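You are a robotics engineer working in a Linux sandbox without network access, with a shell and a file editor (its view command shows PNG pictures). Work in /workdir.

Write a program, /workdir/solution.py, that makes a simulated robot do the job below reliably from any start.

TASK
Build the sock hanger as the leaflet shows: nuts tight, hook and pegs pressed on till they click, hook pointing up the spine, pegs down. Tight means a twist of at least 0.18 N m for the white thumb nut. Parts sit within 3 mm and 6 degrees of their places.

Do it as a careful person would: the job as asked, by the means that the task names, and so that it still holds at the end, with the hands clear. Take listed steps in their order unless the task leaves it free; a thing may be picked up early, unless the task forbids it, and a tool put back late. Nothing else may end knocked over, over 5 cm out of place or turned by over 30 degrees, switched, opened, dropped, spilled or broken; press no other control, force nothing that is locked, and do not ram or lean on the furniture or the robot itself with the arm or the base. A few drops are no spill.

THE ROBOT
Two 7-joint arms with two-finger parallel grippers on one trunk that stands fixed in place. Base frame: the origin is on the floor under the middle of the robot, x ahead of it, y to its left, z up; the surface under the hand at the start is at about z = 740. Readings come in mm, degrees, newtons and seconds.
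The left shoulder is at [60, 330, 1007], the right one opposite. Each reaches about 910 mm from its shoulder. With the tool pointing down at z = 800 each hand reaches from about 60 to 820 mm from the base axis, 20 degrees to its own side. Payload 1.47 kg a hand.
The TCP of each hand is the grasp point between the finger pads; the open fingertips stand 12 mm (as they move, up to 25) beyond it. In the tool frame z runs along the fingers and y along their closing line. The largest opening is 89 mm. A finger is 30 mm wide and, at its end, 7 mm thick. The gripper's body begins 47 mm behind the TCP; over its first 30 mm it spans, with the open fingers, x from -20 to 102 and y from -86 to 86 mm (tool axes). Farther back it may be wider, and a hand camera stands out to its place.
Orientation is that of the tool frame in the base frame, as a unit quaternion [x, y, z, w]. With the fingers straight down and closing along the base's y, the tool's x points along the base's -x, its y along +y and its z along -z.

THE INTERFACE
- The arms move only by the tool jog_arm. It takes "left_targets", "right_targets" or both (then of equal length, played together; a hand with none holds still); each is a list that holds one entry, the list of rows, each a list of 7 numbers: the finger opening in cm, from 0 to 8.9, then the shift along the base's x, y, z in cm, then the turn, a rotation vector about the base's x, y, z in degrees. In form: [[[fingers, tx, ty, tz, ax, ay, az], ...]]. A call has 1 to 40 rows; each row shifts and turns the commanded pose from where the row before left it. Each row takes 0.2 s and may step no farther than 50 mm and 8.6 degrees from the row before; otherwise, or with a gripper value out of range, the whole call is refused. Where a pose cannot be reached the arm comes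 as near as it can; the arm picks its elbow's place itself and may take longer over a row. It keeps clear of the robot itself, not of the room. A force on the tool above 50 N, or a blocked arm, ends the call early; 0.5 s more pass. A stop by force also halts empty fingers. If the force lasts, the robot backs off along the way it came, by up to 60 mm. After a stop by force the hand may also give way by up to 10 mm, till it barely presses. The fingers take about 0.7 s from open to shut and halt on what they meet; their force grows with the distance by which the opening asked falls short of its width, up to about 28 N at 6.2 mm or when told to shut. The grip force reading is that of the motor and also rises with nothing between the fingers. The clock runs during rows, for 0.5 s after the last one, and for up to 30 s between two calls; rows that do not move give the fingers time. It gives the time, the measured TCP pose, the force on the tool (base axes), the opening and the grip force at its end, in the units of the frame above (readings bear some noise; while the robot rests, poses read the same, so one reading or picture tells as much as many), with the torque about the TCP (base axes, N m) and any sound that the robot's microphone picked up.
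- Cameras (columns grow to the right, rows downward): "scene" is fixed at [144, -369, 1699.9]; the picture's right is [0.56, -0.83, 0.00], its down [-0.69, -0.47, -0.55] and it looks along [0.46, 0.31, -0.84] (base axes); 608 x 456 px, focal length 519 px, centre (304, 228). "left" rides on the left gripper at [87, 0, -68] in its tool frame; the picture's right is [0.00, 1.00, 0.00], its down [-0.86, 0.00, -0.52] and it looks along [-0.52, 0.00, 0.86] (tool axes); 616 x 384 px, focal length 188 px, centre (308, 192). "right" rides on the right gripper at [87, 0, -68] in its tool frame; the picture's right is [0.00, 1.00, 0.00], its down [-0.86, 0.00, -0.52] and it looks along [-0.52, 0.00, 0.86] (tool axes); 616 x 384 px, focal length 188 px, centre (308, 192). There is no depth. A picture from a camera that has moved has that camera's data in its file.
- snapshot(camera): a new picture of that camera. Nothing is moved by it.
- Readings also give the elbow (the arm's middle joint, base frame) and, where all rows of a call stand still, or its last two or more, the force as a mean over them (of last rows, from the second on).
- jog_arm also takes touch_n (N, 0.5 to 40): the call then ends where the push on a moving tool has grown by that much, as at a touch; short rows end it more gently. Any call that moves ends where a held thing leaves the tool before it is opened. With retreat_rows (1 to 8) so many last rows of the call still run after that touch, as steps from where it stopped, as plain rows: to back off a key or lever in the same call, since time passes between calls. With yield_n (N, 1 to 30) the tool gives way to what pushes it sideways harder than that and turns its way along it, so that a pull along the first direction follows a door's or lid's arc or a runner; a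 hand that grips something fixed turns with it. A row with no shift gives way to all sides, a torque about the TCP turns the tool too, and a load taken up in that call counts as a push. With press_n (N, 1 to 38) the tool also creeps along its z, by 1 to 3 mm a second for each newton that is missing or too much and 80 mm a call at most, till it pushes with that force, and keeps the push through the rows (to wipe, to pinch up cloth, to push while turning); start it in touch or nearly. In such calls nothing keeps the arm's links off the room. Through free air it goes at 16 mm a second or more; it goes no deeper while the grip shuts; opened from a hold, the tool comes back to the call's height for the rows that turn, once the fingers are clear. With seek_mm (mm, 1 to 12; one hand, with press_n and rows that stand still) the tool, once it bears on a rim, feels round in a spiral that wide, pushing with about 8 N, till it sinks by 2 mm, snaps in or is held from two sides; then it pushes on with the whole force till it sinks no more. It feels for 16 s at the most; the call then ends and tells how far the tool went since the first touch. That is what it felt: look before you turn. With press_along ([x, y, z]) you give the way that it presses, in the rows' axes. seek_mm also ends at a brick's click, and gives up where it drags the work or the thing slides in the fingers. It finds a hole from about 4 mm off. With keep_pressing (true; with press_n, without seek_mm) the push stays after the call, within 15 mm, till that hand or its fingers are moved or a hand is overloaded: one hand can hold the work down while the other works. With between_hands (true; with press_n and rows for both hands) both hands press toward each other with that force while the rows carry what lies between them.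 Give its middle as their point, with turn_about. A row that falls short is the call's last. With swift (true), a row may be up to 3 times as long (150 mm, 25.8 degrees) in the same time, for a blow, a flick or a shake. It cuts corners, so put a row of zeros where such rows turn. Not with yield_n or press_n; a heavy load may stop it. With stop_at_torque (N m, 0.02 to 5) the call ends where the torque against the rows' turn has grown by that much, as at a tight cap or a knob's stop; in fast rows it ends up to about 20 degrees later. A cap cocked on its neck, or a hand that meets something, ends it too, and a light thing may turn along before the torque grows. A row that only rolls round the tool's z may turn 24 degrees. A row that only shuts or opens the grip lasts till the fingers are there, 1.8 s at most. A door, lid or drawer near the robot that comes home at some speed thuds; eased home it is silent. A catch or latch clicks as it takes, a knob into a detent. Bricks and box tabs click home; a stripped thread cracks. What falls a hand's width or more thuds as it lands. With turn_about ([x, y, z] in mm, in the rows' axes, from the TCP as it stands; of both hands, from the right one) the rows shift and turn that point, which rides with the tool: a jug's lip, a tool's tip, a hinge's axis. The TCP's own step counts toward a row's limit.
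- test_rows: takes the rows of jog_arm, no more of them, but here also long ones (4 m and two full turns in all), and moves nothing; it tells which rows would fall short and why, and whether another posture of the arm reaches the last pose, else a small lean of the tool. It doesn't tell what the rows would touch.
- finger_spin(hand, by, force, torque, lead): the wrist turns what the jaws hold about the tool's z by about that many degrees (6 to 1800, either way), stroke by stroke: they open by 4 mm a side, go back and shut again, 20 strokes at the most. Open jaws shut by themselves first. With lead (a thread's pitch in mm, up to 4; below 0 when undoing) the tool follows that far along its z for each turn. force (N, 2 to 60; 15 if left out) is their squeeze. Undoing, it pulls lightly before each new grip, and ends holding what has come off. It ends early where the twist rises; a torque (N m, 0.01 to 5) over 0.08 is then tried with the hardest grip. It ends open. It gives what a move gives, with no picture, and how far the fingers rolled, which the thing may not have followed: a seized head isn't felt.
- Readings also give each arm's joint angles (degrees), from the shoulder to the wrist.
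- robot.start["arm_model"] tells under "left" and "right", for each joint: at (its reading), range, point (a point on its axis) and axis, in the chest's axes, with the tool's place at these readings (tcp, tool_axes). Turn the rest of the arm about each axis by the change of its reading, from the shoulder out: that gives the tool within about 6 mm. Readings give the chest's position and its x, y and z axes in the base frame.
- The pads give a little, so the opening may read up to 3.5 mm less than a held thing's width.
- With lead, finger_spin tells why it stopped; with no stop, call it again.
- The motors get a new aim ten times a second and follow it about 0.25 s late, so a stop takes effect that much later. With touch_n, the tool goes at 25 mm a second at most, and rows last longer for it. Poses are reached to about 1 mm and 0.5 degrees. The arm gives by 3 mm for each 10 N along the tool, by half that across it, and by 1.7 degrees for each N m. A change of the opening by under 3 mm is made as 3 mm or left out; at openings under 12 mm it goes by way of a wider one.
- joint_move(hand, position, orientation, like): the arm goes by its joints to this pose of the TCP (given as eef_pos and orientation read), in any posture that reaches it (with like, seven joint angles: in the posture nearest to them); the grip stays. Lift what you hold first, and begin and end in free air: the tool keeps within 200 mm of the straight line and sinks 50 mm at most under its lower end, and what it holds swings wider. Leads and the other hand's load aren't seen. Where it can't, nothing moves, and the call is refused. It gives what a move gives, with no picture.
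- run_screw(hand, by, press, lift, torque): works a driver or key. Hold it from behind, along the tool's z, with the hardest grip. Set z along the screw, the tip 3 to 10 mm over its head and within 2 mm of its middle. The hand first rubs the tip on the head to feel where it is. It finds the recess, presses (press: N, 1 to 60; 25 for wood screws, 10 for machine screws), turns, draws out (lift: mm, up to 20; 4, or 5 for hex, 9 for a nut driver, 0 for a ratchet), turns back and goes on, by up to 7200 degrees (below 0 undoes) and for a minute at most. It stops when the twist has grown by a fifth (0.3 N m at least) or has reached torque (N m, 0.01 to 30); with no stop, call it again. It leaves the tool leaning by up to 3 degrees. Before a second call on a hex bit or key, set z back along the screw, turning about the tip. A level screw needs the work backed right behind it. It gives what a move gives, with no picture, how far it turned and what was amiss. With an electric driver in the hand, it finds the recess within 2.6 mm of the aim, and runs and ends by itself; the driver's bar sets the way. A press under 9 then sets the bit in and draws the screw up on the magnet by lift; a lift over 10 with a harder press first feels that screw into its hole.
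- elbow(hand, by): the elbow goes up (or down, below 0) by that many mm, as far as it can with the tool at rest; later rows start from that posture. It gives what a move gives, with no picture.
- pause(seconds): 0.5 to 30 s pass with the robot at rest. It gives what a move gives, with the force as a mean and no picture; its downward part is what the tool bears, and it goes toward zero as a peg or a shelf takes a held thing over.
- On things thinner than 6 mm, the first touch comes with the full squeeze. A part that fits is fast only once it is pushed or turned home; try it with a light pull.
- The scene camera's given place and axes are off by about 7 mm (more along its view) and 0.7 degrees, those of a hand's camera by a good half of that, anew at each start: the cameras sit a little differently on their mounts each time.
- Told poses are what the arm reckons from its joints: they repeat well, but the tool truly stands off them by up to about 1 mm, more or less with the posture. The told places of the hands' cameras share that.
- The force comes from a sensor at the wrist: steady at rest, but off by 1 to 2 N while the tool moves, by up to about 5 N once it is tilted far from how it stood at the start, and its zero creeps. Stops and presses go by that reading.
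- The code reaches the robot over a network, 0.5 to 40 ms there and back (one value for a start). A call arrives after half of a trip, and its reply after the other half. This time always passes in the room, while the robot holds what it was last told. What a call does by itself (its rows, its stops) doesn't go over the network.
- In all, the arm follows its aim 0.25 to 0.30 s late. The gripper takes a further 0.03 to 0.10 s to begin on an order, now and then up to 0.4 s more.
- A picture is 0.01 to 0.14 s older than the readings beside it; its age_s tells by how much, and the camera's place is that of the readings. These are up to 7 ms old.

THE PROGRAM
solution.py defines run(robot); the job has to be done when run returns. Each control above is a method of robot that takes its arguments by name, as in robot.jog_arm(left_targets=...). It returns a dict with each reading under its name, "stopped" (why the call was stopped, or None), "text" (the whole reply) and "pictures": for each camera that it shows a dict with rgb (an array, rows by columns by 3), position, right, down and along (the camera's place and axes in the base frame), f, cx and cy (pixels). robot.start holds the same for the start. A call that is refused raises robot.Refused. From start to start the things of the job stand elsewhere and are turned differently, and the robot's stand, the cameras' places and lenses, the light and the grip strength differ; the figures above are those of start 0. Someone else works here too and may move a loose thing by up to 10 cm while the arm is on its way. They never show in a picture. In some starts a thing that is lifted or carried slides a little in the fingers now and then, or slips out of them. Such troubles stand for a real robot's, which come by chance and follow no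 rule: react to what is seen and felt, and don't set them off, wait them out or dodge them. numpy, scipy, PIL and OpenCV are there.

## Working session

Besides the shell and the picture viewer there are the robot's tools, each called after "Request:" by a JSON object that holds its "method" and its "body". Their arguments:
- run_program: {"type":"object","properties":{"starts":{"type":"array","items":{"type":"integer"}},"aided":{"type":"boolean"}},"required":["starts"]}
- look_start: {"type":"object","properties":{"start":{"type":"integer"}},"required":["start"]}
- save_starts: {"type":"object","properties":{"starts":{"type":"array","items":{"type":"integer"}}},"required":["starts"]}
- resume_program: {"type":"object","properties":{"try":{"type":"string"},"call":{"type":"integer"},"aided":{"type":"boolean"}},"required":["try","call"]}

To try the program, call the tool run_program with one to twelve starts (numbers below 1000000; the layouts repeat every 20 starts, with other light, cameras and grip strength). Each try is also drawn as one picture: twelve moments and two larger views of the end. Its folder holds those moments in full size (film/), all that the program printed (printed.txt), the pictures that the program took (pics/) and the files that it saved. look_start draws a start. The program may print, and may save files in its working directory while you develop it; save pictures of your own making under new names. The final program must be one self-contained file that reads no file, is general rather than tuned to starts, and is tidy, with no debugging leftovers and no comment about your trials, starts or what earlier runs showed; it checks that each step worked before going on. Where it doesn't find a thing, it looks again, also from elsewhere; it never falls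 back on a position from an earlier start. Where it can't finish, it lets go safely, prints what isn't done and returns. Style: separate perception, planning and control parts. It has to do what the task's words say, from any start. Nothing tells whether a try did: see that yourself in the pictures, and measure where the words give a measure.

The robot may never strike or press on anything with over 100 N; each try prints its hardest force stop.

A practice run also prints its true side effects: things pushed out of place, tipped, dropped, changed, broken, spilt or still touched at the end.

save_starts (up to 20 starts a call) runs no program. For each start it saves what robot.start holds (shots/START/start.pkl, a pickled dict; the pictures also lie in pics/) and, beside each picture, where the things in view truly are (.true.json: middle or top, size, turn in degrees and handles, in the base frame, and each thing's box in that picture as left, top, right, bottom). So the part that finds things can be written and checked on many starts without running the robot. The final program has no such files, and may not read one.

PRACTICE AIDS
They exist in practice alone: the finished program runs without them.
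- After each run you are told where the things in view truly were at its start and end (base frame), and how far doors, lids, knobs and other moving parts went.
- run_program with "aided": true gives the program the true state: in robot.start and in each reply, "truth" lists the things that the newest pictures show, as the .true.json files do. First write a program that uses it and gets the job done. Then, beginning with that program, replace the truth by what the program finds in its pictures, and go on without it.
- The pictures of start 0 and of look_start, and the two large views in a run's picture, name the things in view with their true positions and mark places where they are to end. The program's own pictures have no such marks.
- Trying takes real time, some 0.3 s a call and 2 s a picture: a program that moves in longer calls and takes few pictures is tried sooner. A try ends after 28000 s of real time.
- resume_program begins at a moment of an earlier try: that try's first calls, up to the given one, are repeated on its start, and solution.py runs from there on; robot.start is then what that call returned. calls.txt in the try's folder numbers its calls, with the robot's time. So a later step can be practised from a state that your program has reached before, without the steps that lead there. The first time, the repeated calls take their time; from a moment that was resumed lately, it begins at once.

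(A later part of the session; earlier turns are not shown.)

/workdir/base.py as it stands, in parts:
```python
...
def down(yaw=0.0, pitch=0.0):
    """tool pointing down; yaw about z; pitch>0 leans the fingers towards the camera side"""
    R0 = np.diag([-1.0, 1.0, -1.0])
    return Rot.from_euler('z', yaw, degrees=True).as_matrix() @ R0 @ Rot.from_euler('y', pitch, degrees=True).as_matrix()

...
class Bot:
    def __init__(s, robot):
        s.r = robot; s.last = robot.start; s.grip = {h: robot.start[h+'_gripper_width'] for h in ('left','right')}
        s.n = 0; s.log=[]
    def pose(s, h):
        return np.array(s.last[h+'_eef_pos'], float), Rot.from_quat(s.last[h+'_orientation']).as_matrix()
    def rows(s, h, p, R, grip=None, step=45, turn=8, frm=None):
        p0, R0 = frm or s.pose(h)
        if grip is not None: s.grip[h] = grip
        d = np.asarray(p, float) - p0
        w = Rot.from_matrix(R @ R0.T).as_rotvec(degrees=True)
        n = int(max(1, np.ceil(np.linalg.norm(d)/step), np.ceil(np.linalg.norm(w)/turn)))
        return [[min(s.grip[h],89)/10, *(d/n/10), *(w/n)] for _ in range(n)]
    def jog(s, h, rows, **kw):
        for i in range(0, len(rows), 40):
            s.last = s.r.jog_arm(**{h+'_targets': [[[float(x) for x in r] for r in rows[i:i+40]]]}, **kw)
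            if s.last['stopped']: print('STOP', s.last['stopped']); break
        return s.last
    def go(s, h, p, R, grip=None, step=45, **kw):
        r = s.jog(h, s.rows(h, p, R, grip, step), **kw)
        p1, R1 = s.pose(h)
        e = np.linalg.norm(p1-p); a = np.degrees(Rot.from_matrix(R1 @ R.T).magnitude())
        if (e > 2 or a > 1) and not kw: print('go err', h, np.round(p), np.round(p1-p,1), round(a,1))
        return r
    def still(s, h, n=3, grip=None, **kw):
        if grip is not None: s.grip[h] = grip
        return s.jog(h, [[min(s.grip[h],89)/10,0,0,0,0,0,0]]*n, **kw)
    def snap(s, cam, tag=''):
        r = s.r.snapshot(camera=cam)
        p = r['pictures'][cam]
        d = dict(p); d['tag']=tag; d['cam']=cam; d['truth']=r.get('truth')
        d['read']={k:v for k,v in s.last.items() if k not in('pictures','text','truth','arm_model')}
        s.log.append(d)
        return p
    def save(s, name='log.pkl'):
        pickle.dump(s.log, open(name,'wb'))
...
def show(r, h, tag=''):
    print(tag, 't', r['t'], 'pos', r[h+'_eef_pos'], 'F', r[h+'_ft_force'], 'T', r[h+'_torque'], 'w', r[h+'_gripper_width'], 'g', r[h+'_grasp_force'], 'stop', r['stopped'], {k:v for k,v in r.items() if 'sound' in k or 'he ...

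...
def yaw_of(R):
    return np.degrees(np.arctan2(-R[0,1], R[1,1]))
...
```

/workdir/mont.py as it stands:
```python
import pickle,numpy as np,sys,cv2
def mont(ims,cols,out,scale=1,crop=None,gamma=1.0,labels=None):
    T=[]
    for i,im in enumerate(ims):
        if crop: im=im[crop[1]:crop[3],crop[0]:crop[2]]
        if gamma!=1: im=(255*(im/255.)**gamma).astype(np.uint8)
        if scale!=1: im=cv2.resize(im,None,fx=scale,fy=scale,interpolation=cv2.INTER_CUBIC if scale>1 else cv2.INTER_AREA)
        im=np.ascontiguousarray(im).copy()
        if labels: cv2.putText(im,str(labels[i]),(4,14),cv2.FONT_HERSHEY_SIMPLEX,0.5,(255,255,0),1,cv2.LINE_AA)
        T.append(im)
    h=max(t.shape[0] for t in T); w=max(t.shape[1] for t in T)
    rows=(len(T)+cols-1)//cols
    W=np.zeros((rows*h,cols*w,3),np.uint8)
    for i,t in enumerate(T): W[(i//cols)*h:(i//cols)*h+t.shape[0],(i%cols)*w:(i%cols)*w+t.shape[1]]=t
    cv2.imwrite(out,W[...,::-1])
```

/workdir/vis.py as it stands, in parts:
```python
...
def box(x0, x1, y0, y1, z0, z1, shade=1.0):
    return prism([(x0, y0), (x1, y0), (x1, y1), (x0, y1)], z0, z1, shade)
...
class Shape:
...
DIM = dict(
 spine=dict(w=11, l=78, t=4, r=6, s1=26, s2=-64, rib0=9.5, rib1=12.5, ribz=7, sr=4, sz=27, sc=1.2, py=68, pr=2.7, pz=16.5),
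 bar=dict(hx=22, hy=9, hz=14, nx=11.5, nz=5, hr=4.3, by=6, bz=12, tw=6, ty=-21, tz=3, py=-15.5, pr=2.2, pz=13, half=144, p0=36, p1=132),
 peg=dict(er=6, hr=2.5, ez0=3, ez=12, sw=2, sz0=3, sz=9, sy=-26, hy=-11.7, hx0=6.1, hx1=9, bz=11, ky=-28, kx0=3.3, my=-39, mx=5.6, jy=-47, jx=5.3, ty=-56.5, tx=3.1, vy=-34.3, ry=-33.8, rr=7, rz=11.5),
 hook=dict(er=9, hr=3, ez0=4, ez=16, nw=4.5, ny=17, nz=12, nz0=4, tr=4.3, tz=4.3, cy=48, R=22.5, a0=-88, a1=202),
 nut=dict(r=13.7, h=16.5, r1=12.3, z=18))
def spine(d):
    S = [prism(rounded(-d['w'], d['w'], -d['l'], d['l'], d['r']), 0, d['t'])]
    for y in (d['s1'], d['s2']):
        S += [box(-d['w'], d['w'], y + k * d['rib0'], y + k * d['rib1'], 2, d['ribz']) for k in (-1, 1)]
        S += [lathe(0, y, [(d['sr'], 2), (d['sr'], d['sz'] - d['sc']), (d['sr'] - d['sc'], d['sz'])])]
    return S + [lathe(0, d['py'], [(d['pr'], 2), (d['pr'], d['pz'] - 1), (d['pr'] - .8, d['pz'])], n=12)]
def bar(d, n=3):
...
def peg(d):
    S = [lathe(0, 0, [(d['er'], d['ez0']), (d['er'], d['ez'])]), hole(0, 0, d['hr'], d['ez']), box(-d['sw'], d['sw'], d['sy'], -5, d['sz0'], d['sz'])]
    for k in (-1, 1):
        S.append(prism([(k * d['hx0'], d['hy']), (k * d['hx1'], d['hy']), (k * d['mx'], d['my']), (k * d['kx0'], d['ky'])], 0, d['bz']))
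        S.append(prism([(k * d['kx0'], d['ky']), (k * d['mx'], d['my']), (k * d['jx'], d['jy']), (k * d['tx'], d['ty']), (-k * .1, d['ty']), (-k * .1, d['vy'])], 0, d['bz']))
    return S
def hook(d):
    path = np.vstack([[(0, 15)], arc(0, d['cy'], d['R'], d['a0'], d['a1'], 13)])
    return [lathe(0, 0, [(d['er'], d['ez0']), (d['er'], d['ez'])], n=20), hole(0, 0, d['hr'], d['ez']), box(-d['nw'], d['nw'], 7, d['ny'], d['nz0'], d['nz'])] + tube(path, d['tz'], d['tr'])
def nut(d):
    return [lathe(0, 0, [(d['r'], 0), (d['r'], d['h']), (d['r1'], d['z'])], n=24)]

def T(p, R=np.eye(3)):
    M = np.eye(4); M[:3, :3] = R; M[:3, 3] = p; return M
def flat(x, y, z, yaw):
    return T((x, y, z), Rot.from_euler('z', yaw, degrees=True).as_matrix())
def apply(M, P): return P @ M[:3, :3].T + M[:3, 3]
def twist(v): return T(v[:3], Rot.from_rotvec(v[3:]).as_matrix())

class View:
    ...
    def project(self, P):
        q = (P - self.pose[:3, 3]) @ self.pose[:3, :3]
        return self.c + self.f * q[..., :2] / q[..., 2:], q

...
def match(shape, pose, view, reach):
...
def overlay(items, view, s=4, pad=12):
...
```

View /workdir/v/a.png

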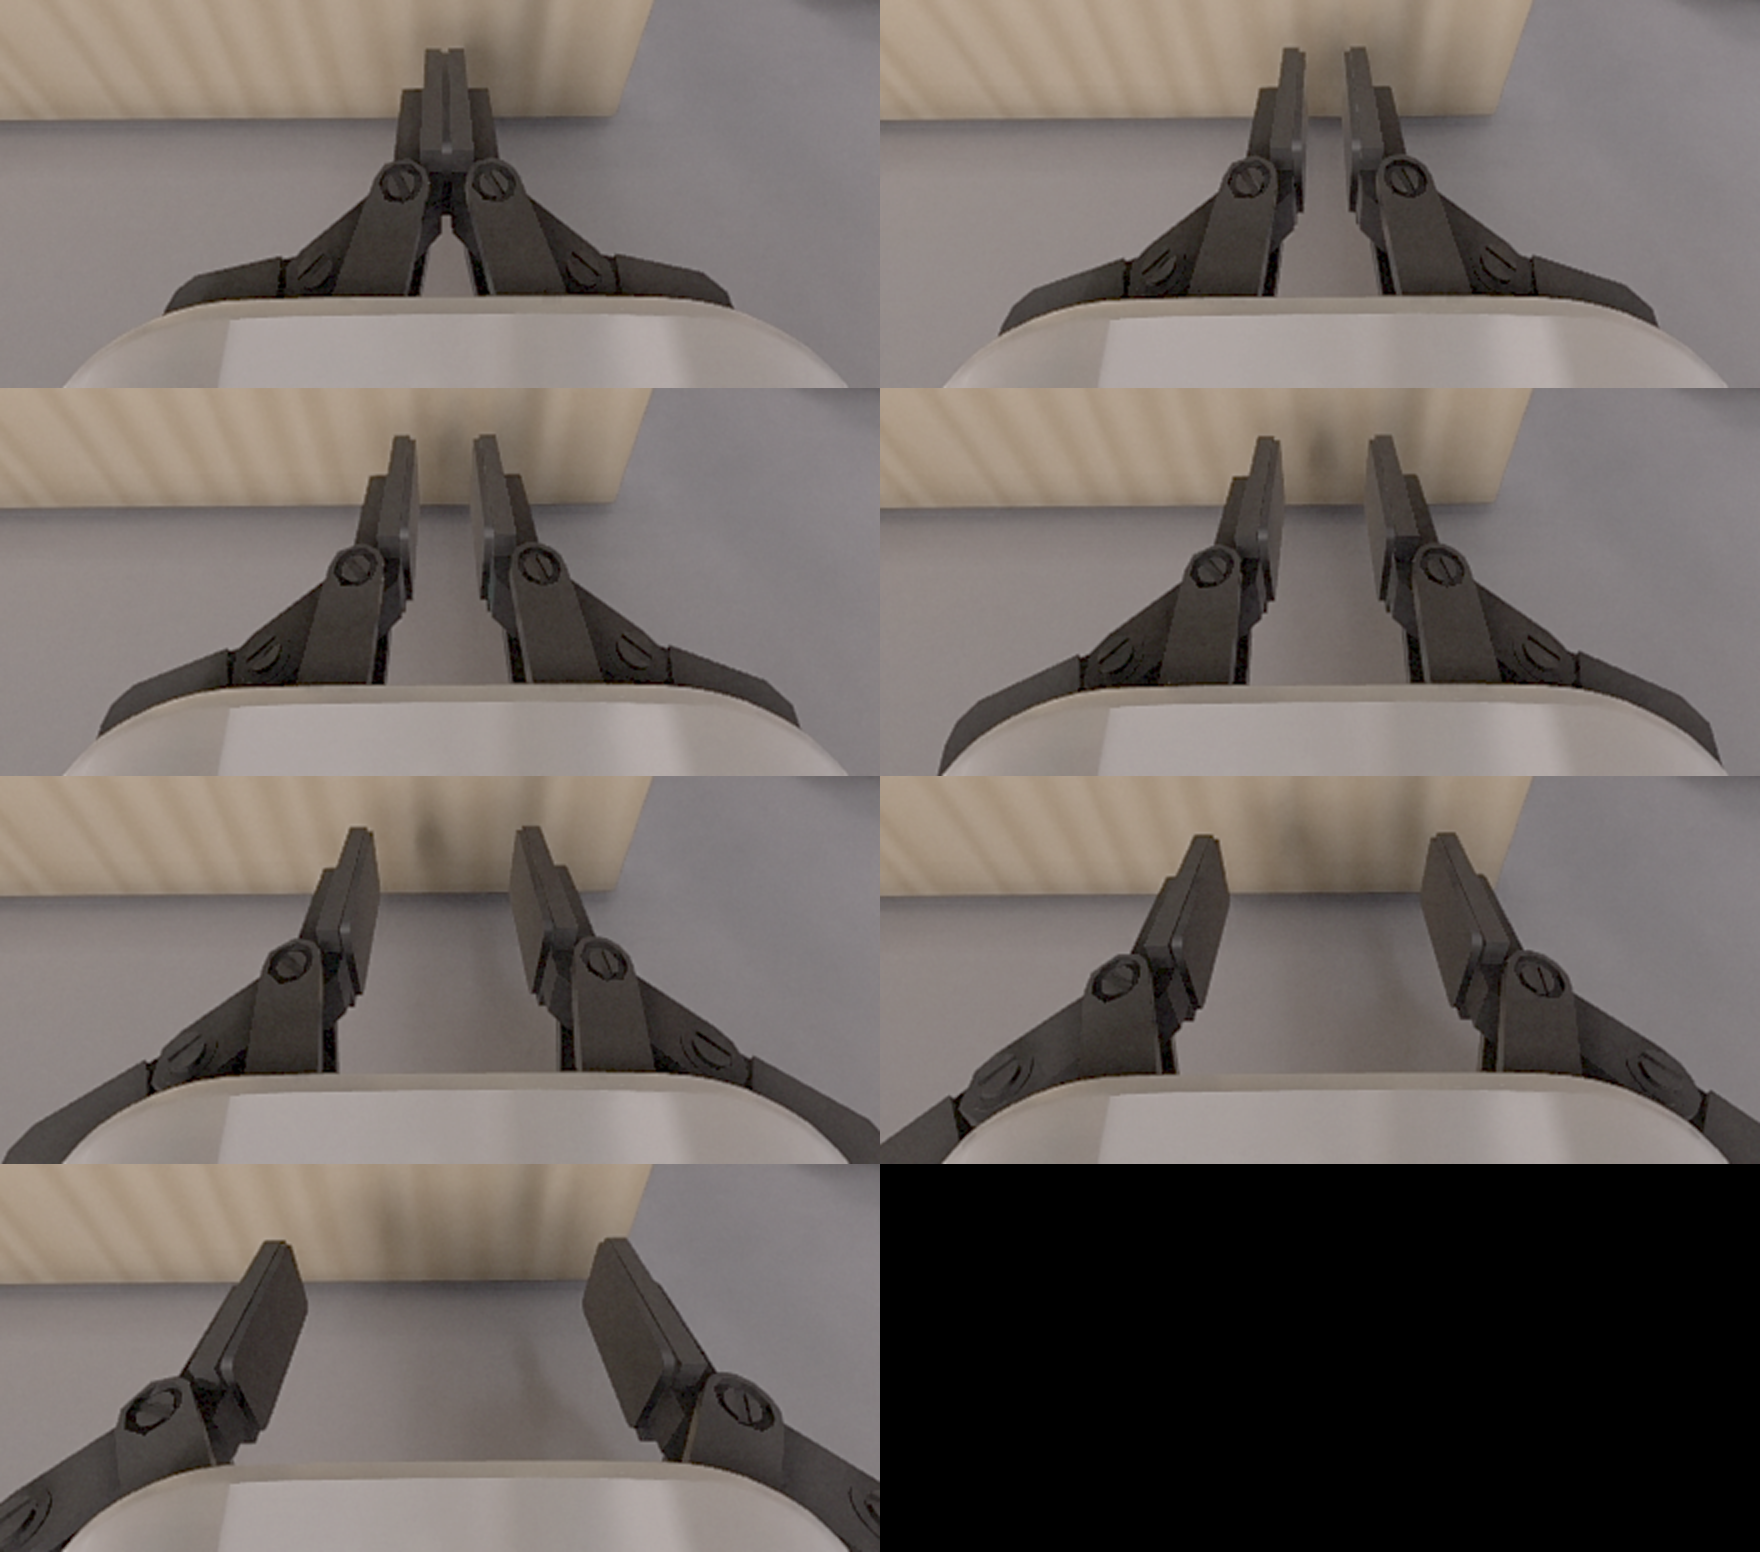

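```bash
cd /workdir; cat > xlib.py <<'EOF'

DIM['spine'].update(s1=26.7,s2=-63,rib0=9.3,rib1=12.6,ribz=7.3,py=68.5,pz=16.7,sc=1.6)
DIM['bar'].update(bz=11.8,tz=2.3,py=-15,pr=2.4,pz=12,p0=36,p1=134)
DIM['peg'].update({'er': 6.3, 'hr': 2.4, 'ez0': 2.4, 'ez': 11.2, 'sw': 2.3, 'sz0': 4.5, 'sz': 9.2, 'sy': -26.4, 'hy': -11.8, 'hx0': 6.4, 'hx1': 9.7, 'bz': 11.0, 'ky': -30.8, 'kx0': 3.35, 'my': -37.6, 'mx': 6.1, 'jy': -47.4, 'jx': 5.9, 'ty': -58.0, 'tx': 3.3, 'vy': -36.4})
DIM['hook'].update({'er': 9.07, 'hr': 3.07, 'ez0': 5.8, 'ez': 16.0, 'nw': 4.57, 'ny': 15.9, 'nz': 12.7, 'nz0': 6.5, 'tr': 4.66, 'tz': 4.8, 'cy': 47.7, 'R': 23, 'a0': -89.5, 'a1': 204.5})
DIM['nut'].update(r=13.5,h=16.3,r1=12)
DIM['short']=dict(DIM['bar'],half=114,p0=44,p1=104)
SHAPE=dict(spine=Shape('white',spine(DIM['spine'])),long=Shape('teal',bar(DIM['bar'])),short=Shape('teal',bar(DIM['short'],2)),peg=Shape('pink',peg(DIM['peg'])),hook=Shape('white',hook(DIM['hook'])),nut=Shape('white',nut(DIM['nut'])))
CENTRE=dict(spine=(0,0,13.5),long=(0,-6,7),short=(0,-6,7),peg=(0,-25.7,6),hook=(0,33,8),nut=(0,0,9))
NAME={'white hanger spine':'spine','long teal bar':'long','short teal bar':'short','pink hanger peg':'peg','white hanger hook':'hook','white thumb nut':'nut'}
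CAMERR=np.r_[-1.17,0.12,-3.05,np.radians([0.05,-0.08,0.46])]
def tip(g): return 25.3-54.7+np.sqrt(54.7**2-(g/2-9)**2)
def fit(shape,pose,views,reaches=(6,4,3,2,1.5,1.5),sig=(1e3,1e3,1e3,1e3,1e3,1e3)):
    p0=pose.copy(); W=1/np.array(sig,float)**2
    for reach in reaches:
        H=np.diag(W+np.r_[.01,.01,.01,1,1,1]); g=-W*np.r_[pose[:3,3]-p0[:3,3],Rot.from_matrix(pose[:3,:3]@p0[:3,:3].T).as_rotvec()]
        good=tot=0
        for v in views:
            m=match(shape,pose,v,reach)
            if m is None: continue
            w=m['w']*m['px']/(1+(m['off']/(reach*.35))**2)**2
            gw=m['grad']@v.pose[:3,:3].T
            J=np.c_[gw,np.cross(m['P']-pose[:3,3],gw)]
            H+=J.T@(J*w[:,None]); g+=J.T@(w*m['off']); good+=(m['px']*m['w']*(abs(m['off'])<.8)).sum(); tot+=m['px'].sum()
        x=np.linalg.solve(H,g)
        pose=T(pose[:3,3]+x[:3],Rot.from_rotvec(x[3:]).as_matrix()@pose[:3,:3])
    return pose,good/max(tot,1)
FLAT=(1e3,1e3,.02,1e-4,1e-4,1e3)
def ps(P): return np.r_[P[:3,3],Rot.from_matrix(P[:3,:3]).as_euler('xyz',degrees=True)].round(2).tolist()
def pyaw(P): return np.degrees(np.arctan2(P[1,0],P[0,0]))
def truth_poses(truth,kind):
    return [flat(*t['centre'],t['yaw'])@T(-np.array(CENTRE[kind])) for t in truth if NAME.get(t['name'])==kind]
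def finger_mask(v,tool,g):
    m=np.ones(v.lum.shape,np.uint8); z=tip(g)
    for k in (-1,1):
        for (y0,y1,z0,z1) in ((g/2-.5,g/2+7.5,z-42,z+.5),(g/2+2,g/2+13,z-50,z-18),(g/2,g/2+40,z-80,z-38)):
            uv=v.project(apply(tool,box(-16,16,k*y0,k*y1,z0,z1)[0]))[0]
            cv2.fillConvexPoly(m,cv2.convexHull(uv.round().astype(np.int32)),0)
    m[334:]=0
    return cv2.erode(m,np.ones((3,3),np.uint8))
class X(Bot):
    def tool(s,h): p,R=s.pose(h); return T(p,R)
    def look(s,h,tag=''):
        v=View(s.snap(h,tag)); v.pose=v.told@twist(CAMERR); v.tool=s.tool(h)
        v.mask=finger_mask(v,v.tool,s.last[h+'_gripper_width']); return v
    def ov(s,items,v,tag):
        s.n+=1; cv2.imwrite(f'ov{s.n:02d}_{tag}.png',overlay(items,v,-500,25)[...,::-1])
    def up(s,h,dz=60): 
        p,R=s.pose(h); return s.go(h,p+[0,0,dz],R)
    def exact(s,h,p,R):
        for i in range(3):
            p1,R1=s.pose(h); d=p-p1; w=Rot.from_matrix(R@R1.T).as_rotvec(degrees=True)
            if np.linalg.norm(d)<.25 and np.linalg.norm(w)<.3: break
            s.jog(h,s.rows(h,p,R))
            print('   exact',d.round(2),'->',(p-s.pose(h)[0]).round(2))
    def locate(s,h,kind,guess,yaw,sig=FLAT,dist=130):
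        c=apply(guess,np.array(CENTRE[kind],float))
        s.view(h,c,dist,yaw,0,25)
        v=s.look(h,kind); P,q=fit(SHAPE[kind],guess,[v],sig=sig)
        print('locate',kind,ps(P),round(q,2)); s.ov([(SHAPE[kind],P)],v,kind)
        return P
    def grasp(s,h,P,local,yaw,opening,width):
        g=apply(P,np.array(local,float))+[0,0,max(tip(width),tip(opening))]
        s.goy(h,g+[0,0,30],yaw,grip=opening)
        s.exact(h,g+[0,0,30],down(yaw))
        r=s.go(h,g,down(yaw),step=5,touch_n=6); show(r,h,'down')
        r=s.still(h,1,grip=0); show(r,h,'shut')
        rel=np.linalg.inv(s.tool(h))@P
        r=s.up(h,45); show(r,h,'lifted')
        return rel
    def inhand(s,h,kind,rel):
        v=s.look(h,'held '+kind); P,q=fit(SHAPE[kind],v.tool@rel,[v],reaches=(4,3,2,1.5,1.5),sig=(3,3,.05,.001,.001,.1))
        new=np.linalg.inv(v.tool)@P
        print('inhand',kind,ps(rel),'->',ps(new),round(q,2)); s.ov([(SHAPE[kind],P)],v,'held'+kind)
        return new
    def over(s,h,rel,P,dz):
        G=P@np.linalg.inv(rel); y=yaw_of(G[:3,:3]); R=down(y)
        p=P[:3,3]-R@rel[:3,3]+[0,0,dz]
        s.goy(h,p,y); s.exact(h,p,R); return p,R
    def put(s,h,rel,P,opening):
        s.over(h,rel,P,45); p,R=s.over(h,rel,P,4)
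        r=s.go(h,p-[0,0,6],R,step=1.5,touch_n=3); show(r,h,'put')
        s.still(h,1,grip=opening); s.up(h,50)
    def down_trace(s,h,n,dz,tag,**kw):
        for i in range(n):
            r=s.jog(h,[[s.grip[h]/10,0,0,-dz/10,0,0,0]],**kw); show(r,h,tag)
            if r['stopped'] or r[h+'_ft_force'][2]>32: break
def show(r, h, tag=''):
    known=[k for k in r if k.startswith(('left_','right_','chest','left joints','right joints')) or k in('t','text','stopped','pictures','truth')]
    print(tag, 't', r['t'], 'pos', r[h+'_eef_pos'], 'F', r[h+'_ft_force'], 'T', r[h+'_torque'], 'w', r[h+'_gripper_width'], 'g', r[h+'_grasp_force'], (r['stopped'] or '')[:75], {k:v for k,v in r.items() if k not in known} or '')
EOF
sed -i "s/if s.last\['stopped'\]: print('STOP', s.last\['stopped'\]); break/if s.last['stopped']: break/" base.py
cat > exp.py <<'EOF'
def run(robot):
    b = X(robot); h='left'; tr=robot.start['truth']
    b.goy('right', [300,-450,1000], 90)
    S=flat(612,25,750,-90)
    P=truth_poses(tr,'hook')[0]; y=pyaw(P)-90+360
    b.goy(h,[500,130,900],y)
    P=b.locate(h,'hook',P,y)
    rel=b.grasp(h,P,(0,0,7),pyaw(P)-90,35,18); rel=b.inhand(h,'hook',rel)
    b.put(h,rel,flat(500,280,750,-80),35)
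    P=truth_poses(tr,'spine')[0]; y=pyaw(P)+90
    P=b.locate(h,'spine',P,y)
    rel=b.grasp(h,P,(0,-18,0.8),pyaw(P)+90,40,22); rel=b.inhand(h,'spine',rel)
    b.put(h,rel,flat(625,45,750,-90)@T((0,0,0)),40)
    S=b.locate(h,'spine',flat(625,45,750,-90),90)
    P=truth_poses(tr,'long')[0]
    P=b.locate(h,'long',P,pyaw(P)+180,dist=150)
    rel=b.grasp(h,P,(0,0,8),pyaw(P)+180,34,18); rel=b.inhand(h,'long',rel)
    G=S@T((0,-63,0))
    b.over(h,rel,G,60); v=b.look(h,'over'); b.ov([(SHAPE['spine'],S),(SHAPE['long'],v.tool@rel)],v,'over')
    b.over(h,rel,G,26)
    b.down_trace(h,14,2,'bar')
    b.look(h,'down')
    b.still(h,1,grip=32); b.up(h,60)
    b.locate(h,'long',G,180,dist=150)
    b.save()
EOF
cat base.py vis.py xlib.py exp.py > solution.py
```

```text
(no output)
```

Request:
{"method": "run_program", "body": {"starts": [0], "aided": true}}

```text
start 0: the program ran to its end; ended at 92 s after 84 calls; force stops 0; side effects: none; picture: runs/005_start0/film.png
truly, at the start (base frame, mm): white hanger spine middle [680.0, 2.0, 763.0], turned -13.0 degrees; short teal bar middle [693.0, 455.0, 756.0], turned 148.0 degrees; long teal bar middle [653.0, 326.0, 757.0], turned -2.0 degrees; white thumb nut middle [679.0, 144.0, 759.0], turned 124.0 degrees; pink hanger peg middle [767.0, -69.0, 756.0], turned 58.0 degrees; pink hanger peg middle [627.0, -310.0, 756.0], turned 63.0 degrees; pink hanger peg middle [623.0, -400.0, 746.0], turned 80.0 degrees; pink hanger peg middle [734.0, -345.0, 746.0], turned 106.0 degrees; white thumb nut middle [537.0, 191.0, 759.0], turned -104.0 degrees; pink hanger peg middle [639.0, -121.0, 756.0], turned 84.0 degrees; pink hanger peg middle [743.0, -279.0, 756.0], turned -84.0 degrees; pink hanger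 peg middle [450.0, -156.0, 746.0], turned 8.0 degrees; pink hanger peg middle [545.0, -303.0, 756.0], turned -30.0 degrees; pink hanger peg middle [524.0, -125.0, 756.0], turned -34.0 degrees; pink hanger peg middle [523.0, -218.0, 756.0], turned -54.0 degrees; white hanger hook middle [490.0, 125.0, 758.0], turned -79.0 degrees
truly, at the end (base frame, mm): white hanger spine middle [630.0, 43.0, 763.0], turned -90.0 degrees; short teal bar middle [693.0, 455.0, 756.0], turned 148.0 degrees; long teal bar middle [563.0, 41.0, 777.0], turned -90.0 degrees; white thumb nut middle [679.0, 144.0, 759.0], turned 125.0 degrees; pink hanger peg middle [767.0, -69.0, 756.0], turned 58.0 degrees; pink hanger peg middle [627.0, -310.0, 756.0], turned 63.0 degrees; pink hanger peg middle [623.0, -400.0, 746.0], turned 80.0 degrees; pink hanger peg middle [734.0, -345.0, 746.0], turned 106.0 degrees; white thumb nut middle [593.0, 216.0, 759.0], turned -106.0 degrees; pink hanger peg middle [639.0, -121.0, 756.0], turned 84.0 degrees; pink hanger peg middle [743.0, -279.0, 756.0], turned -83.0 degrees; pink hanger peg middle [450.0, -156.0, 746.0], turned 8.0 degrees; pink hanger peg middle [545.0, -303.0, 756.0], turned -30.0 degrees; pink hanger peg middle [524.0, -125.0, 756.0], turned -34.0 degrees; pink hanger peg middle [523.0, -218.0, 756.0], turned -54.0 degrees; white hanger hook middle [533.0, 286.0, 758.0], turned -80.0 degrees
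50.0, 0.0, 0.0, -90.32] 0.94
locate long [652.49, 331.15, 750.0, -0.0, 0.0, -1.84] 0.92
   exact [-0.61 -0.15  1.  ] -> [-0.41 -0.25 -0.7 ]
   exact [-0.41 -0.25 -0.7 ] -> [ 0.39  0.25 -0.7 ]
   exact [ 0.39  0.25 -0.7 ] -> [-0.11 -0.15  0.4 ]
down t 64.5 pos [652.7, 331.4, 783.6] F [-0.4, 0.2, -0.1] T [-0.03, -0.06, 0.0] w 34.1 g 0.0  
shut t 65.7 pos [652.6, 331.5, 783.5] F [-0.4, 0.1, -0.1] T [-0.04, -0.07, -0.01] w 18.0 g 28.0  
go err left [653. 332. 828.] [-1.7  0.2 -2.1] 0.5
lifted t 67.1 pos [650.9, 331.7, 826.4] F [-0.2, 0.2, -0.3] T [-0.03, -0.04, 0.0] w 18.0 g 27.9  
inhand long [-0.09, 0.42, 33.5, 179.89, 0.0, -0.1] -> [0.04, 0.94, 33.49, 179.88, 0.02, -0.06] 0.84
go err left [563.  45. 843.] 89.6243108393834 [1.6 1.1 1.7] 0.2 [18.3, 28.8, 13.0, 99.5, -8.0, 52.6, -55.6]
   exact [-1.57 -1.06 -1.71] -> [0.53 0.14 0.59]
   exact [0.53 0.14 0.59] -> [-0.47 -0.56 -0.51]
   exact [-0.47 -0.56 -0.51] -> [-0.17  0.94 -0.31]
   exact [0.33 0.14 0.59] -> [ 0.33 -0.16 -0.51]
   exact [ 0.33 -0.16 -0.51] -> [0.43 0.04 0.69]
   exact [0.43 0.04 0.69] -> [-1.07 -0.06 -0.31]
bar t 76.8 pos [564.3, 44.5, 808.3] F [0.1, 0.1, 0.0] T [-0.02, 0.01, -0.01] w 18.0 g 28.1  
bar t 77.5 pos [564.1, 44.4, 805.7] F [-0.1, 0.0, -0.1] T [0.01, -0.01, 0.0] w 18.0 g 27.6  
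bar t 78.3 pos [564.4, 44.3, 804.5] F [-0.1, 0.2, 1.4] T [-0.02, -0.03, -0.01] w 18.0 g 28.1  
bar t 79.0 pos [564.5, 44.2, 804.4] F [-1.2, 0.8, 3.9] T [-0.01, -0.01, 0.0] w 18.0 g 28.0  
bar t 79.7 pos [564.6, 44.2, 804.4] F [-1.4, 0.6, 6.4] T [0.01, 0.02, 0.0] w 18.0 g 27.4  
bar t 80.4 pos [565.0, 44.3, 804.3] F [-2.1, 1.1, 9.6] T [0.06, 0.1, 0.0] w 18.0 g 28.2  
bar t 81.1 pos [565.4, 43.8, 804.3] F [-2.8, 2.0, 12.6] T [0.14, 0.08, 0.02] w 18.0 g 27.7  
bar t 81.8 pos [565.9, 43.8, 804.3] F [-3.1, 2.0, 15.0] T [0.14, 0.11, 0.02] w 18.0 g 27.7  
bar t 82.5 pos [566.5, 43.2, 804.4] F [-4.5, 2.8, 18.3] T [0.18, 0.16, 0.01] w 18.0 g 28.1  
bar t 83.3 pos [567.0, 43.0, 804.4] F [-4.6, 2.5, 21.1] T [0.19, 0.18, 0.02] w 18.0 g 27.5  
bar t 84.0 pos [567.5, 42.3, 804.3] F [-4.9, 3.5, 23.9] T [0.22, 0.21, 0.01] w 18.0 g 28.0  
bar t 84.7 pos [568.0, 41.9, 804.3] F [-5.1, 3.3, 26.5] T [0.23, 0.23, 0.02] w 18.0 g 28.3  
bar t 85.4 pos [568.5, 41.6, 804.1] F [-5.2, 3.0, 28.7] T [0.19, 0.23, 0.02] w 18.0 g 28.2  
bar t 86.1 pos [569.1, 41.2, 804.1] F [-6.6, 3.7, 31.6] T [0.22, 0.23, 0.02] w 18.0 g 27.6  
go err left [569.  41. 864.] [ -4.8   3.3 -22.7] 0.8
locate long [563.11, 44.63, 750.0, 0.0, 0.0, -91.01] 0.08
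```

```bash
cd /workdir; cat > last.sh <<'EOF'
d=$(ls -d runs/* | tail -1); echo $d; cat $d/printed.txt; tail -1 $d/calls.txt; python3 -c "
from mont import *
import glob
F=sorted(glob.glob('$d/ov*.png'))
if F: mont([cv2.imread(f)[...,::-1] for f in F],4,'v/a.png',labels=[f.split('/')[-1] for f in F])
"
EOF
bash last.sh
```

```text
runs/005_start0
go err right [ 300 -450 1000] 90 [-0.4 -1.5 -1.3] 0.1 [-5.9, -44.4, -16.2, 147.0, -11.5, 76.4, 75.3]
locate hook [456.31, 118.25, 750.0, 0.0, -0.0, -79.4] 0.92
   exact [ 0.01 -0.35  0.2 ] -> [ 0.01 -0.25 -0.2 ]
   exact [ 0.01 -0.25 -0.2 ] -> [-0.39  0.95 -0.1 ]
   exact [-0.39  0.95 -0.1 ] -> [ 0.21 -0.05 -0.2 ]
down t 18.6 pos [456.4, 118.8, 782.3] F [0.1, -0.1, -0.1] T [0.01, 0.0, 0.01] w 34.7 g 0.1  
shut t 19.8 pos [456.5, 118.8, 782.3] F [0.0, 0.0, -0.1] T [0.0, 0.0, -0.01] w 18.0 g 27.8  
lifted t 20.5 pos [455.8, 118.5, 827.1] F [0.4, 0.1, -0.3] T [-0.01, 0.07, 0.0] w 18.0 g 27.6  
inhand hook [-0.53, 0.42, 32.3, 179.55, -0.16, 89.84] -> [0.49, 0.61, 32.32, 179.54, -0.16, 89.91] 0.74
   exact [-0.39 -0.08  0.12] -> [ 0.41 -0.08  0.32]
   exact [ 0.41 -0.08  0.32] -> [ 0.11 -0.08 -0.78]
   exact [ 0.11 -0.08 -0.78] -> [0.31 0.12 0.22]
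   exact [-1.19 -0.48 -0.48] -> [0.41 0.42 0.92]
   exact [0.41 0.42 0.92] -> [ 0.51  0.12 -0.18]
   exact [ 0.51  0.12 -0.18] -> [-0.19 -0.38 -0.08]
put t 28.5 pos [500.2, 280.2, 782.1] F [0.0, 0.3, 1.4] T [-0.05, -0.12, 0.0] w 18.0 g 28.3  
locate spine [679.25, 1.09, 749.5, 0.0, 0.0, -12.9] 0.9
   exact [ 0.53 -0.36 -0.23] -> [-0.67 -0.46  0.27]
   exact [-0.67 -0.46  0.27] -> [-0.27  0.84 -0.33]
   exact [-0.27  0.84 -0.33] -> [0.13 0.14 0.07]
down t 40.7 pos [674.6, -16.6, 774.7] F [-0.5, 0.6, -0.3] T [-0.09, -0.06, 0.0] w 40.0 g 0.0  
shut t 41.8 pos [674.7, -16.5, 775.5] F [-0.1, 0.4, -0.1] T [-0.07, -0.03, -0.01] w 22.0 g 28.0  
lifted t 42.6 pos [674.9, -16.7, 820.0] F [0.4, 0.2, 0.1] T [-0.03, 0.06, 0.0] w 22.0 g 28.1  
inhand spine [-18.17, -0.71, 25.99, -179.98, 0.16, -89.61] -> [-18.51, 0.36, 25.98, -179.98, 0.16, -90.24] 0.54
   exact [-0.21  0.72 -0.12] -> [-0.11 -0.38 -0.12]
   exact [-0.11 -0.38 -0.12] -> [-0.11 -0.38 -0.12]
   exact [-0.11 -0.38 -0.12] -> [-0.71  0.52 -0.02]
   exact [1.09 0.42 0.88] -> [-0.41 -0.58 -0.52]
   exact [-0.41 -0.58 -0.52] -> [-0.41 -0.38 -0.52]
   exact [-0.41 -0.38 -0.52] -> [0.19 1.12 0.68]
put t 52.0 pos [606.5, 45.2, 775.3] F [0.0, 0.1, 0.2] T [-0.02, -0.06, -0.02] w 22.0 g 28.0 stopped in row 4 (left hand): the force on the tool changed by as much as w {'stopped in row 4 (left hand)': "the force on the tool changed by as much as was asked; the commanded pose now lies on the row's line, as far along as the tool got"}
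locate spine [625.29, 44.27, 750.0, 0.0, 0.0, -90.32] 0.94
locate long [652.49, 331.15, 750.0, -0.0, 0.0, -1.84] 0.92
   exact [-0.61 -0.15  1.  ] -> [-0.41 -0.25 -0.7 ]
   exact [-0.41 -0.25 -0.7 ] -> [ 0.39  0.25 -0.7 ]
   exact [ 0.39  0.25 -0.7 ] -> [-0.11 -0.15  0.4 ]
down t 64.5 pos [652.7, 331.4, 783.6] F [-0.4, 0.2, -0.1] T [-0.03, -0.06, 0.0] w 34.1 g 0.0  
shut t 65.7 pos [652.6, 331.5, 783.5] F [-0.4, 0.1, -0.1] T [-0.04, -0.07, -0.01] w 18.0 g 28.0  
go err left [653. 332. 828.] [-1.7  0.2 -2.1] 0.5
lifted t 67.1 pos [650.9, 331.7, 826.4] F [-0.2, 0.2, -0.3] T [-0.03, -0.04, 0.0] w 18.0 g 27.9  
inhand long [-0.09, 0.42, 33.5, 179.89, 0.0, -0.1] -> [0.04, 0.94, 33.49, 179.88, 0.02, -0.06] 0.84
go err left [563.  45. 843.] 89.6243108393834 [1.6 1.1 1.7] 0.2 [18.3, 28.8, 13.0, 99.5, -8.0, 52.6, -55.6]
   exact [-1.57 -1.06 -1.71] -> [0.53 0.14 0.59]
   exact [0.53 0.14 0.59] -> [-0.47 -0.56 -0.51]
   exact [-0.47 -0.56 -0.51] -> [-0.17  0.94 -0.31]
   exact [0.33 0.14 0.59] -> [ 0.33 -0.16 -0.51]
   exact [ 0.33 -0.16 -0.51] -> [0.43 0.04 0.69]
   exact [0.43 0.04 0.69] -> [-1.07 -0.06 -0.31]
bar t 76.8 pos [564.3, 44.5, 808.3] F [0.1, 0.1, 0.0] T [-0.02, 0.01, -0.01] w 18.0 g 28.1  
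bar t 77.5 pos [564.1, 44.4, 805.7] F [-0.1, 0.0, -0.1] T [0.01, -0.01, 0.0] w 18.0 g 27.6  
bar t 78.3 pos [564.4, 44.3, 804.5] F [-0.1, 0.2, 1.4] T [-0.02, -0.03, -0.01] w 18.0 g 28.1  
bar t 79.0 pos [564.5, 44.2, 804.4] F [-1.2, 0.8, 3.9] T [-0.01, -0.01, 0.0] w 18.0 g 28.0  
bar t 79.7 pos [564.6, 44.2, 804.4] F [-1.4, 0.6, 6.4] T [0.01, 0.02, 0.0] w 18.0 g 27.4  
bar t 80.4 pos [565.0, 44.3, 804.3] F [-2.1, 1.1, 9.6] T [0.06, 0.1, 0.0] w 18.0 g 28.2  
bar t 81.1 pos [565.4, 43.8, 804.3] F [-2.8, 2.0, 12.6] T [0.14, 0.08, 0.02] w 18.0 g 27.7  
bar t 81.8 pos [565.9, 43.8, 804.3] F [-3.1, 2.0, 15.0] T [0.14, 0.11, 0.02] w 18.0 g 27.7  
bar t 82.5 pos [566.5, 43.2, 804.4] F [-4.5, 2.8, 18.3] T [0.18, 0.16, 0.01] w 18.0 g 28.1  
bar t 83.3 pos [567.0, 43.0, 804.4] F [-4.6, 2.5, 21.1] T [0.19, 0.18, 0.02] w 18.0 g 27.5  
bar t 84.0 pos [567.5, 42.3, 804.3] F [-4.9, 3.5, 23.9] T [0.22, 0.21, 0.01] w 18.0 g 28.0  
bar t 84.7 pos [568.0, 41.9, 804.3] F [-5.1, 3.3, 26.5] T [0.23, 0.23, 0.02] w 18.0 g 28.3  
bar t 85.4 pos [568.5, 41.6, 804.1] F [-5.2, 3.0, 28.7] T [0.19, 0.23, 0.02] w 18.0 g 28.2  
bar t 86.1 pos [569.1, 41.2, 804.1] F [-6.6, 3.7, 31.6] T [0.22, 0.23, 0.02] w 18.0 g 27.6  
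go err left [569.  41. 864.] [ -4.8   3.3 -22.7] 0.8
locate long [563.11, 44.63, 750.0, 0.0, 0.0, -91.01] 0.08
84 92.5 s snapshot
```

View /workdir/v/a.png

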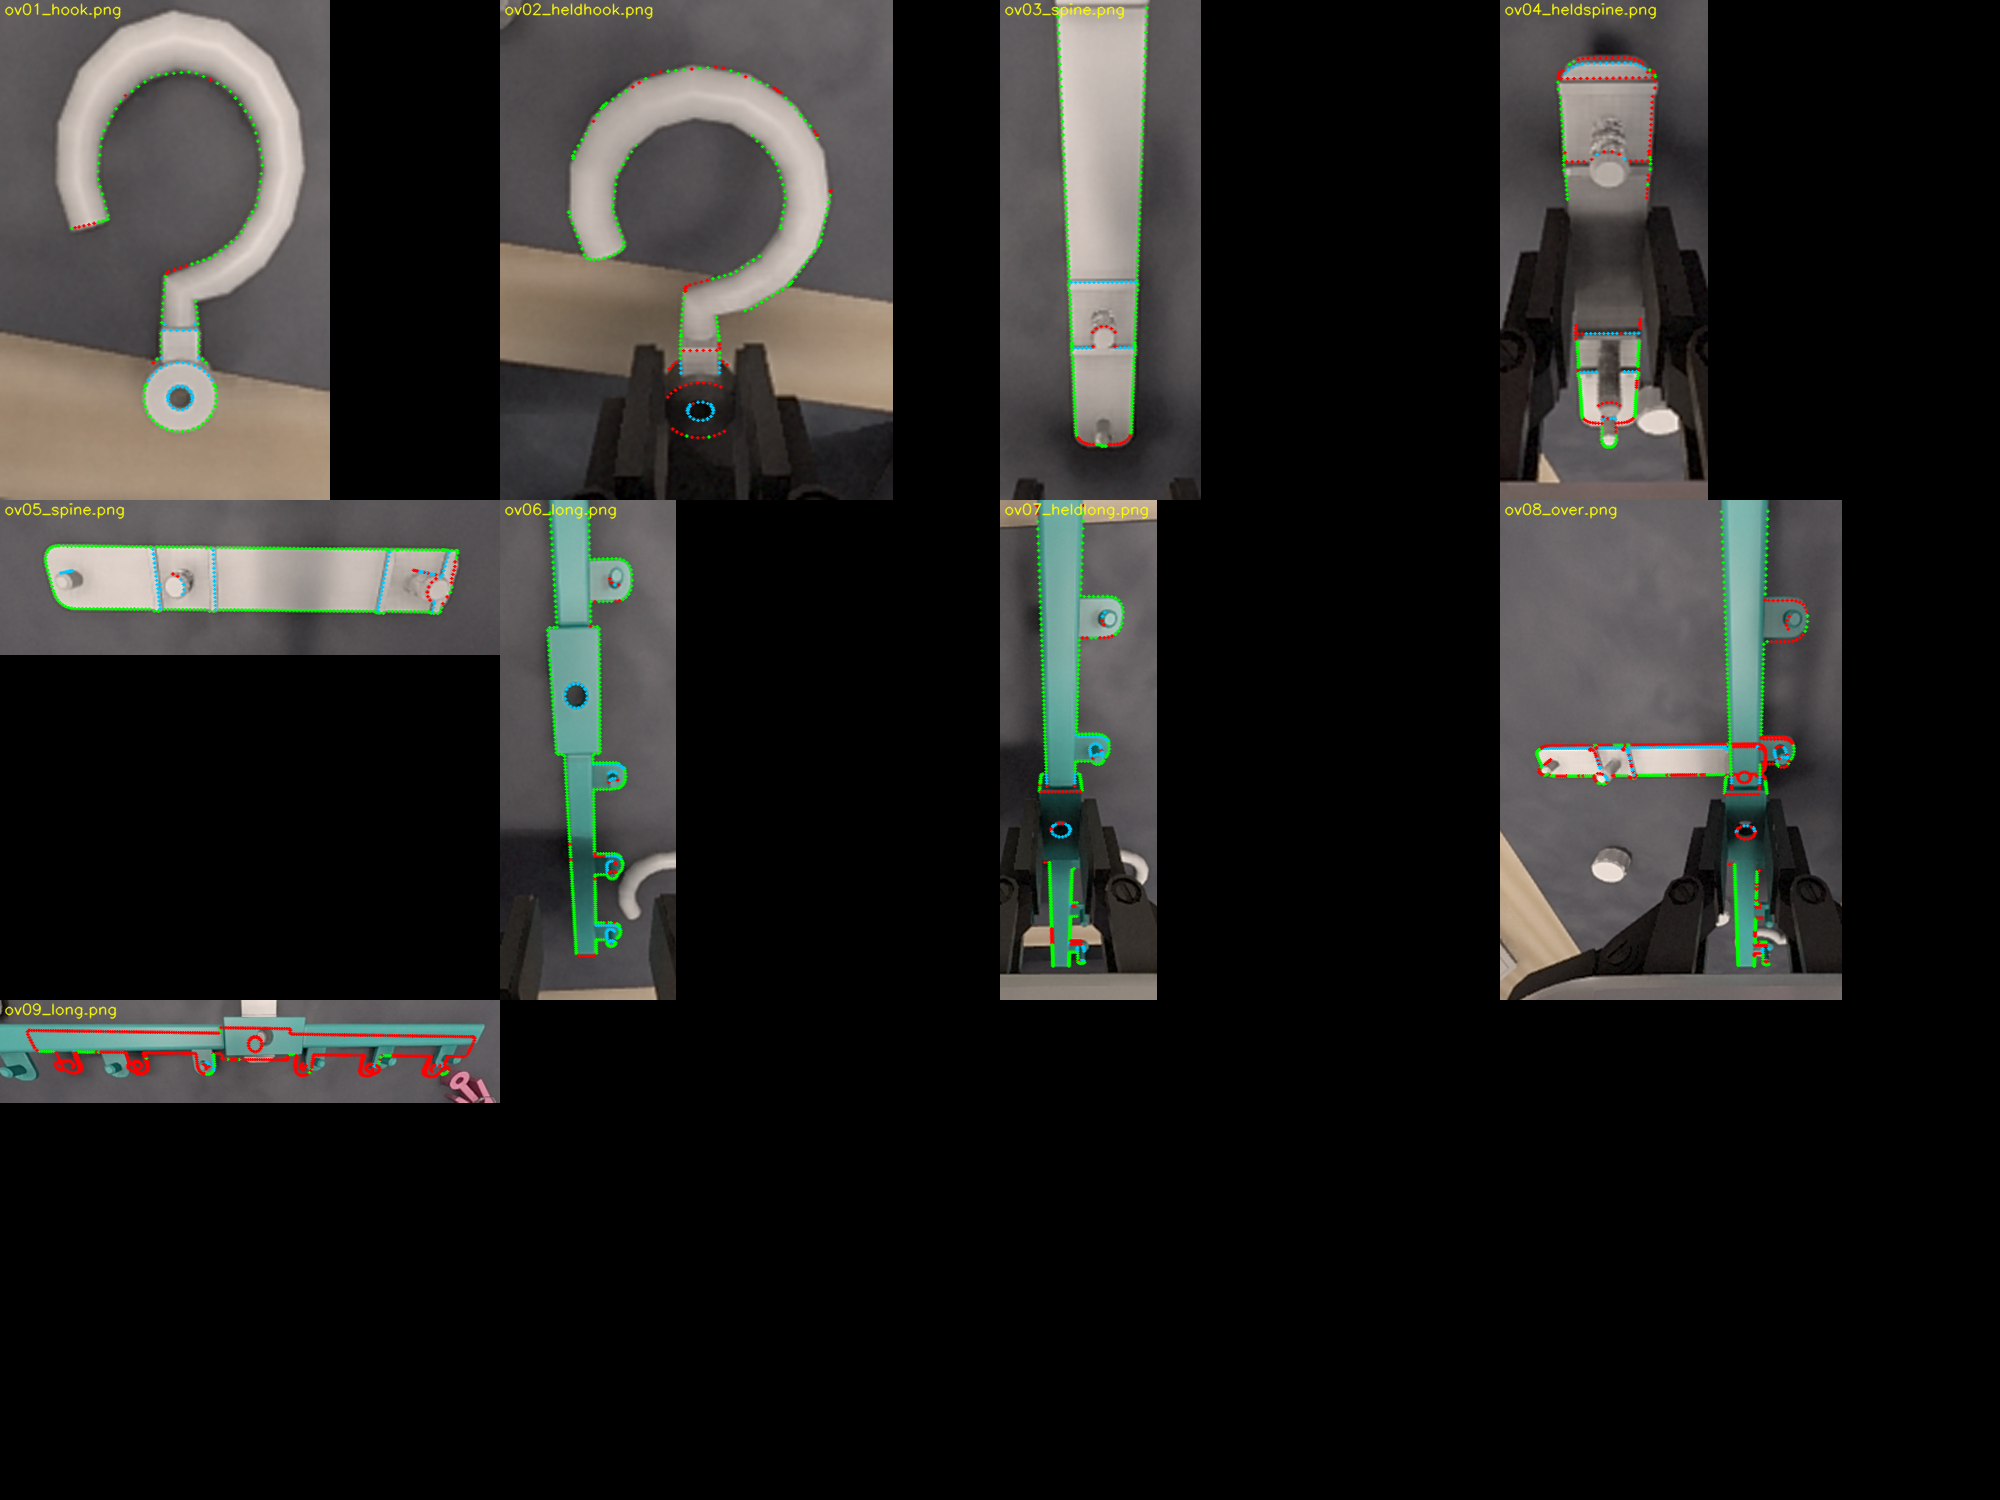

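```bash
cd /workdir; cat > exp.py <<'EOF'
def run(robot):
    b = X(robot); h='left'
    c,R=b.pose(h)
    def mv(d,n=None,tag='',**kw):
        nonlocal c
        d=np.array(d,float); n=n or int(max(1,np.ceil(np.linalg.norm(d)/45)))
        b.jog(h,[[5,*(d/n/10),0,0,0]]*n,**kw); c=c+d; rep(f'{tag} mv {d} n={n}')
    def rep(tag):
        p,R1=b.pose(h); print(f'{tag:45s}',b.last['t'],(p-c).round(1),Rot.from_matrix(R1@R.T).as_rotvec(degrees=True).round(2))
    def pause(t=0.5): b.last=robot.pause(seconds=t); rep('   pause')
    mv([200,-50,-230]); pause(); pause(); pause(2)
    mv([0,0,0]); mv([0,0,0],3)
    for d in ([0,0,-40],[40,0,0],[0,40,0],[-40,-40,0]):
        mv(d); pause(); pause()
    for d in ([.3,0,0],)*6+([-.3,0,0],)*6+([0,.3,0],)*5+([0,-.3,0],)*5: mv(d)
    for d in ([0,0,-2],)*6+([0,0,2],)*3: mv(d)
    for i in range(3):
        mv([0,0,20],4); mv([0,0,-20],10); pause()
    for i in range(2):
        mv([0,0,10],4,touch_n=5); mv([0,0,-10],10,touch_n=5); pause()
EOF
cat base.py vis.py xlib.py exp.py > solution.py
```

```text
(no output)
```

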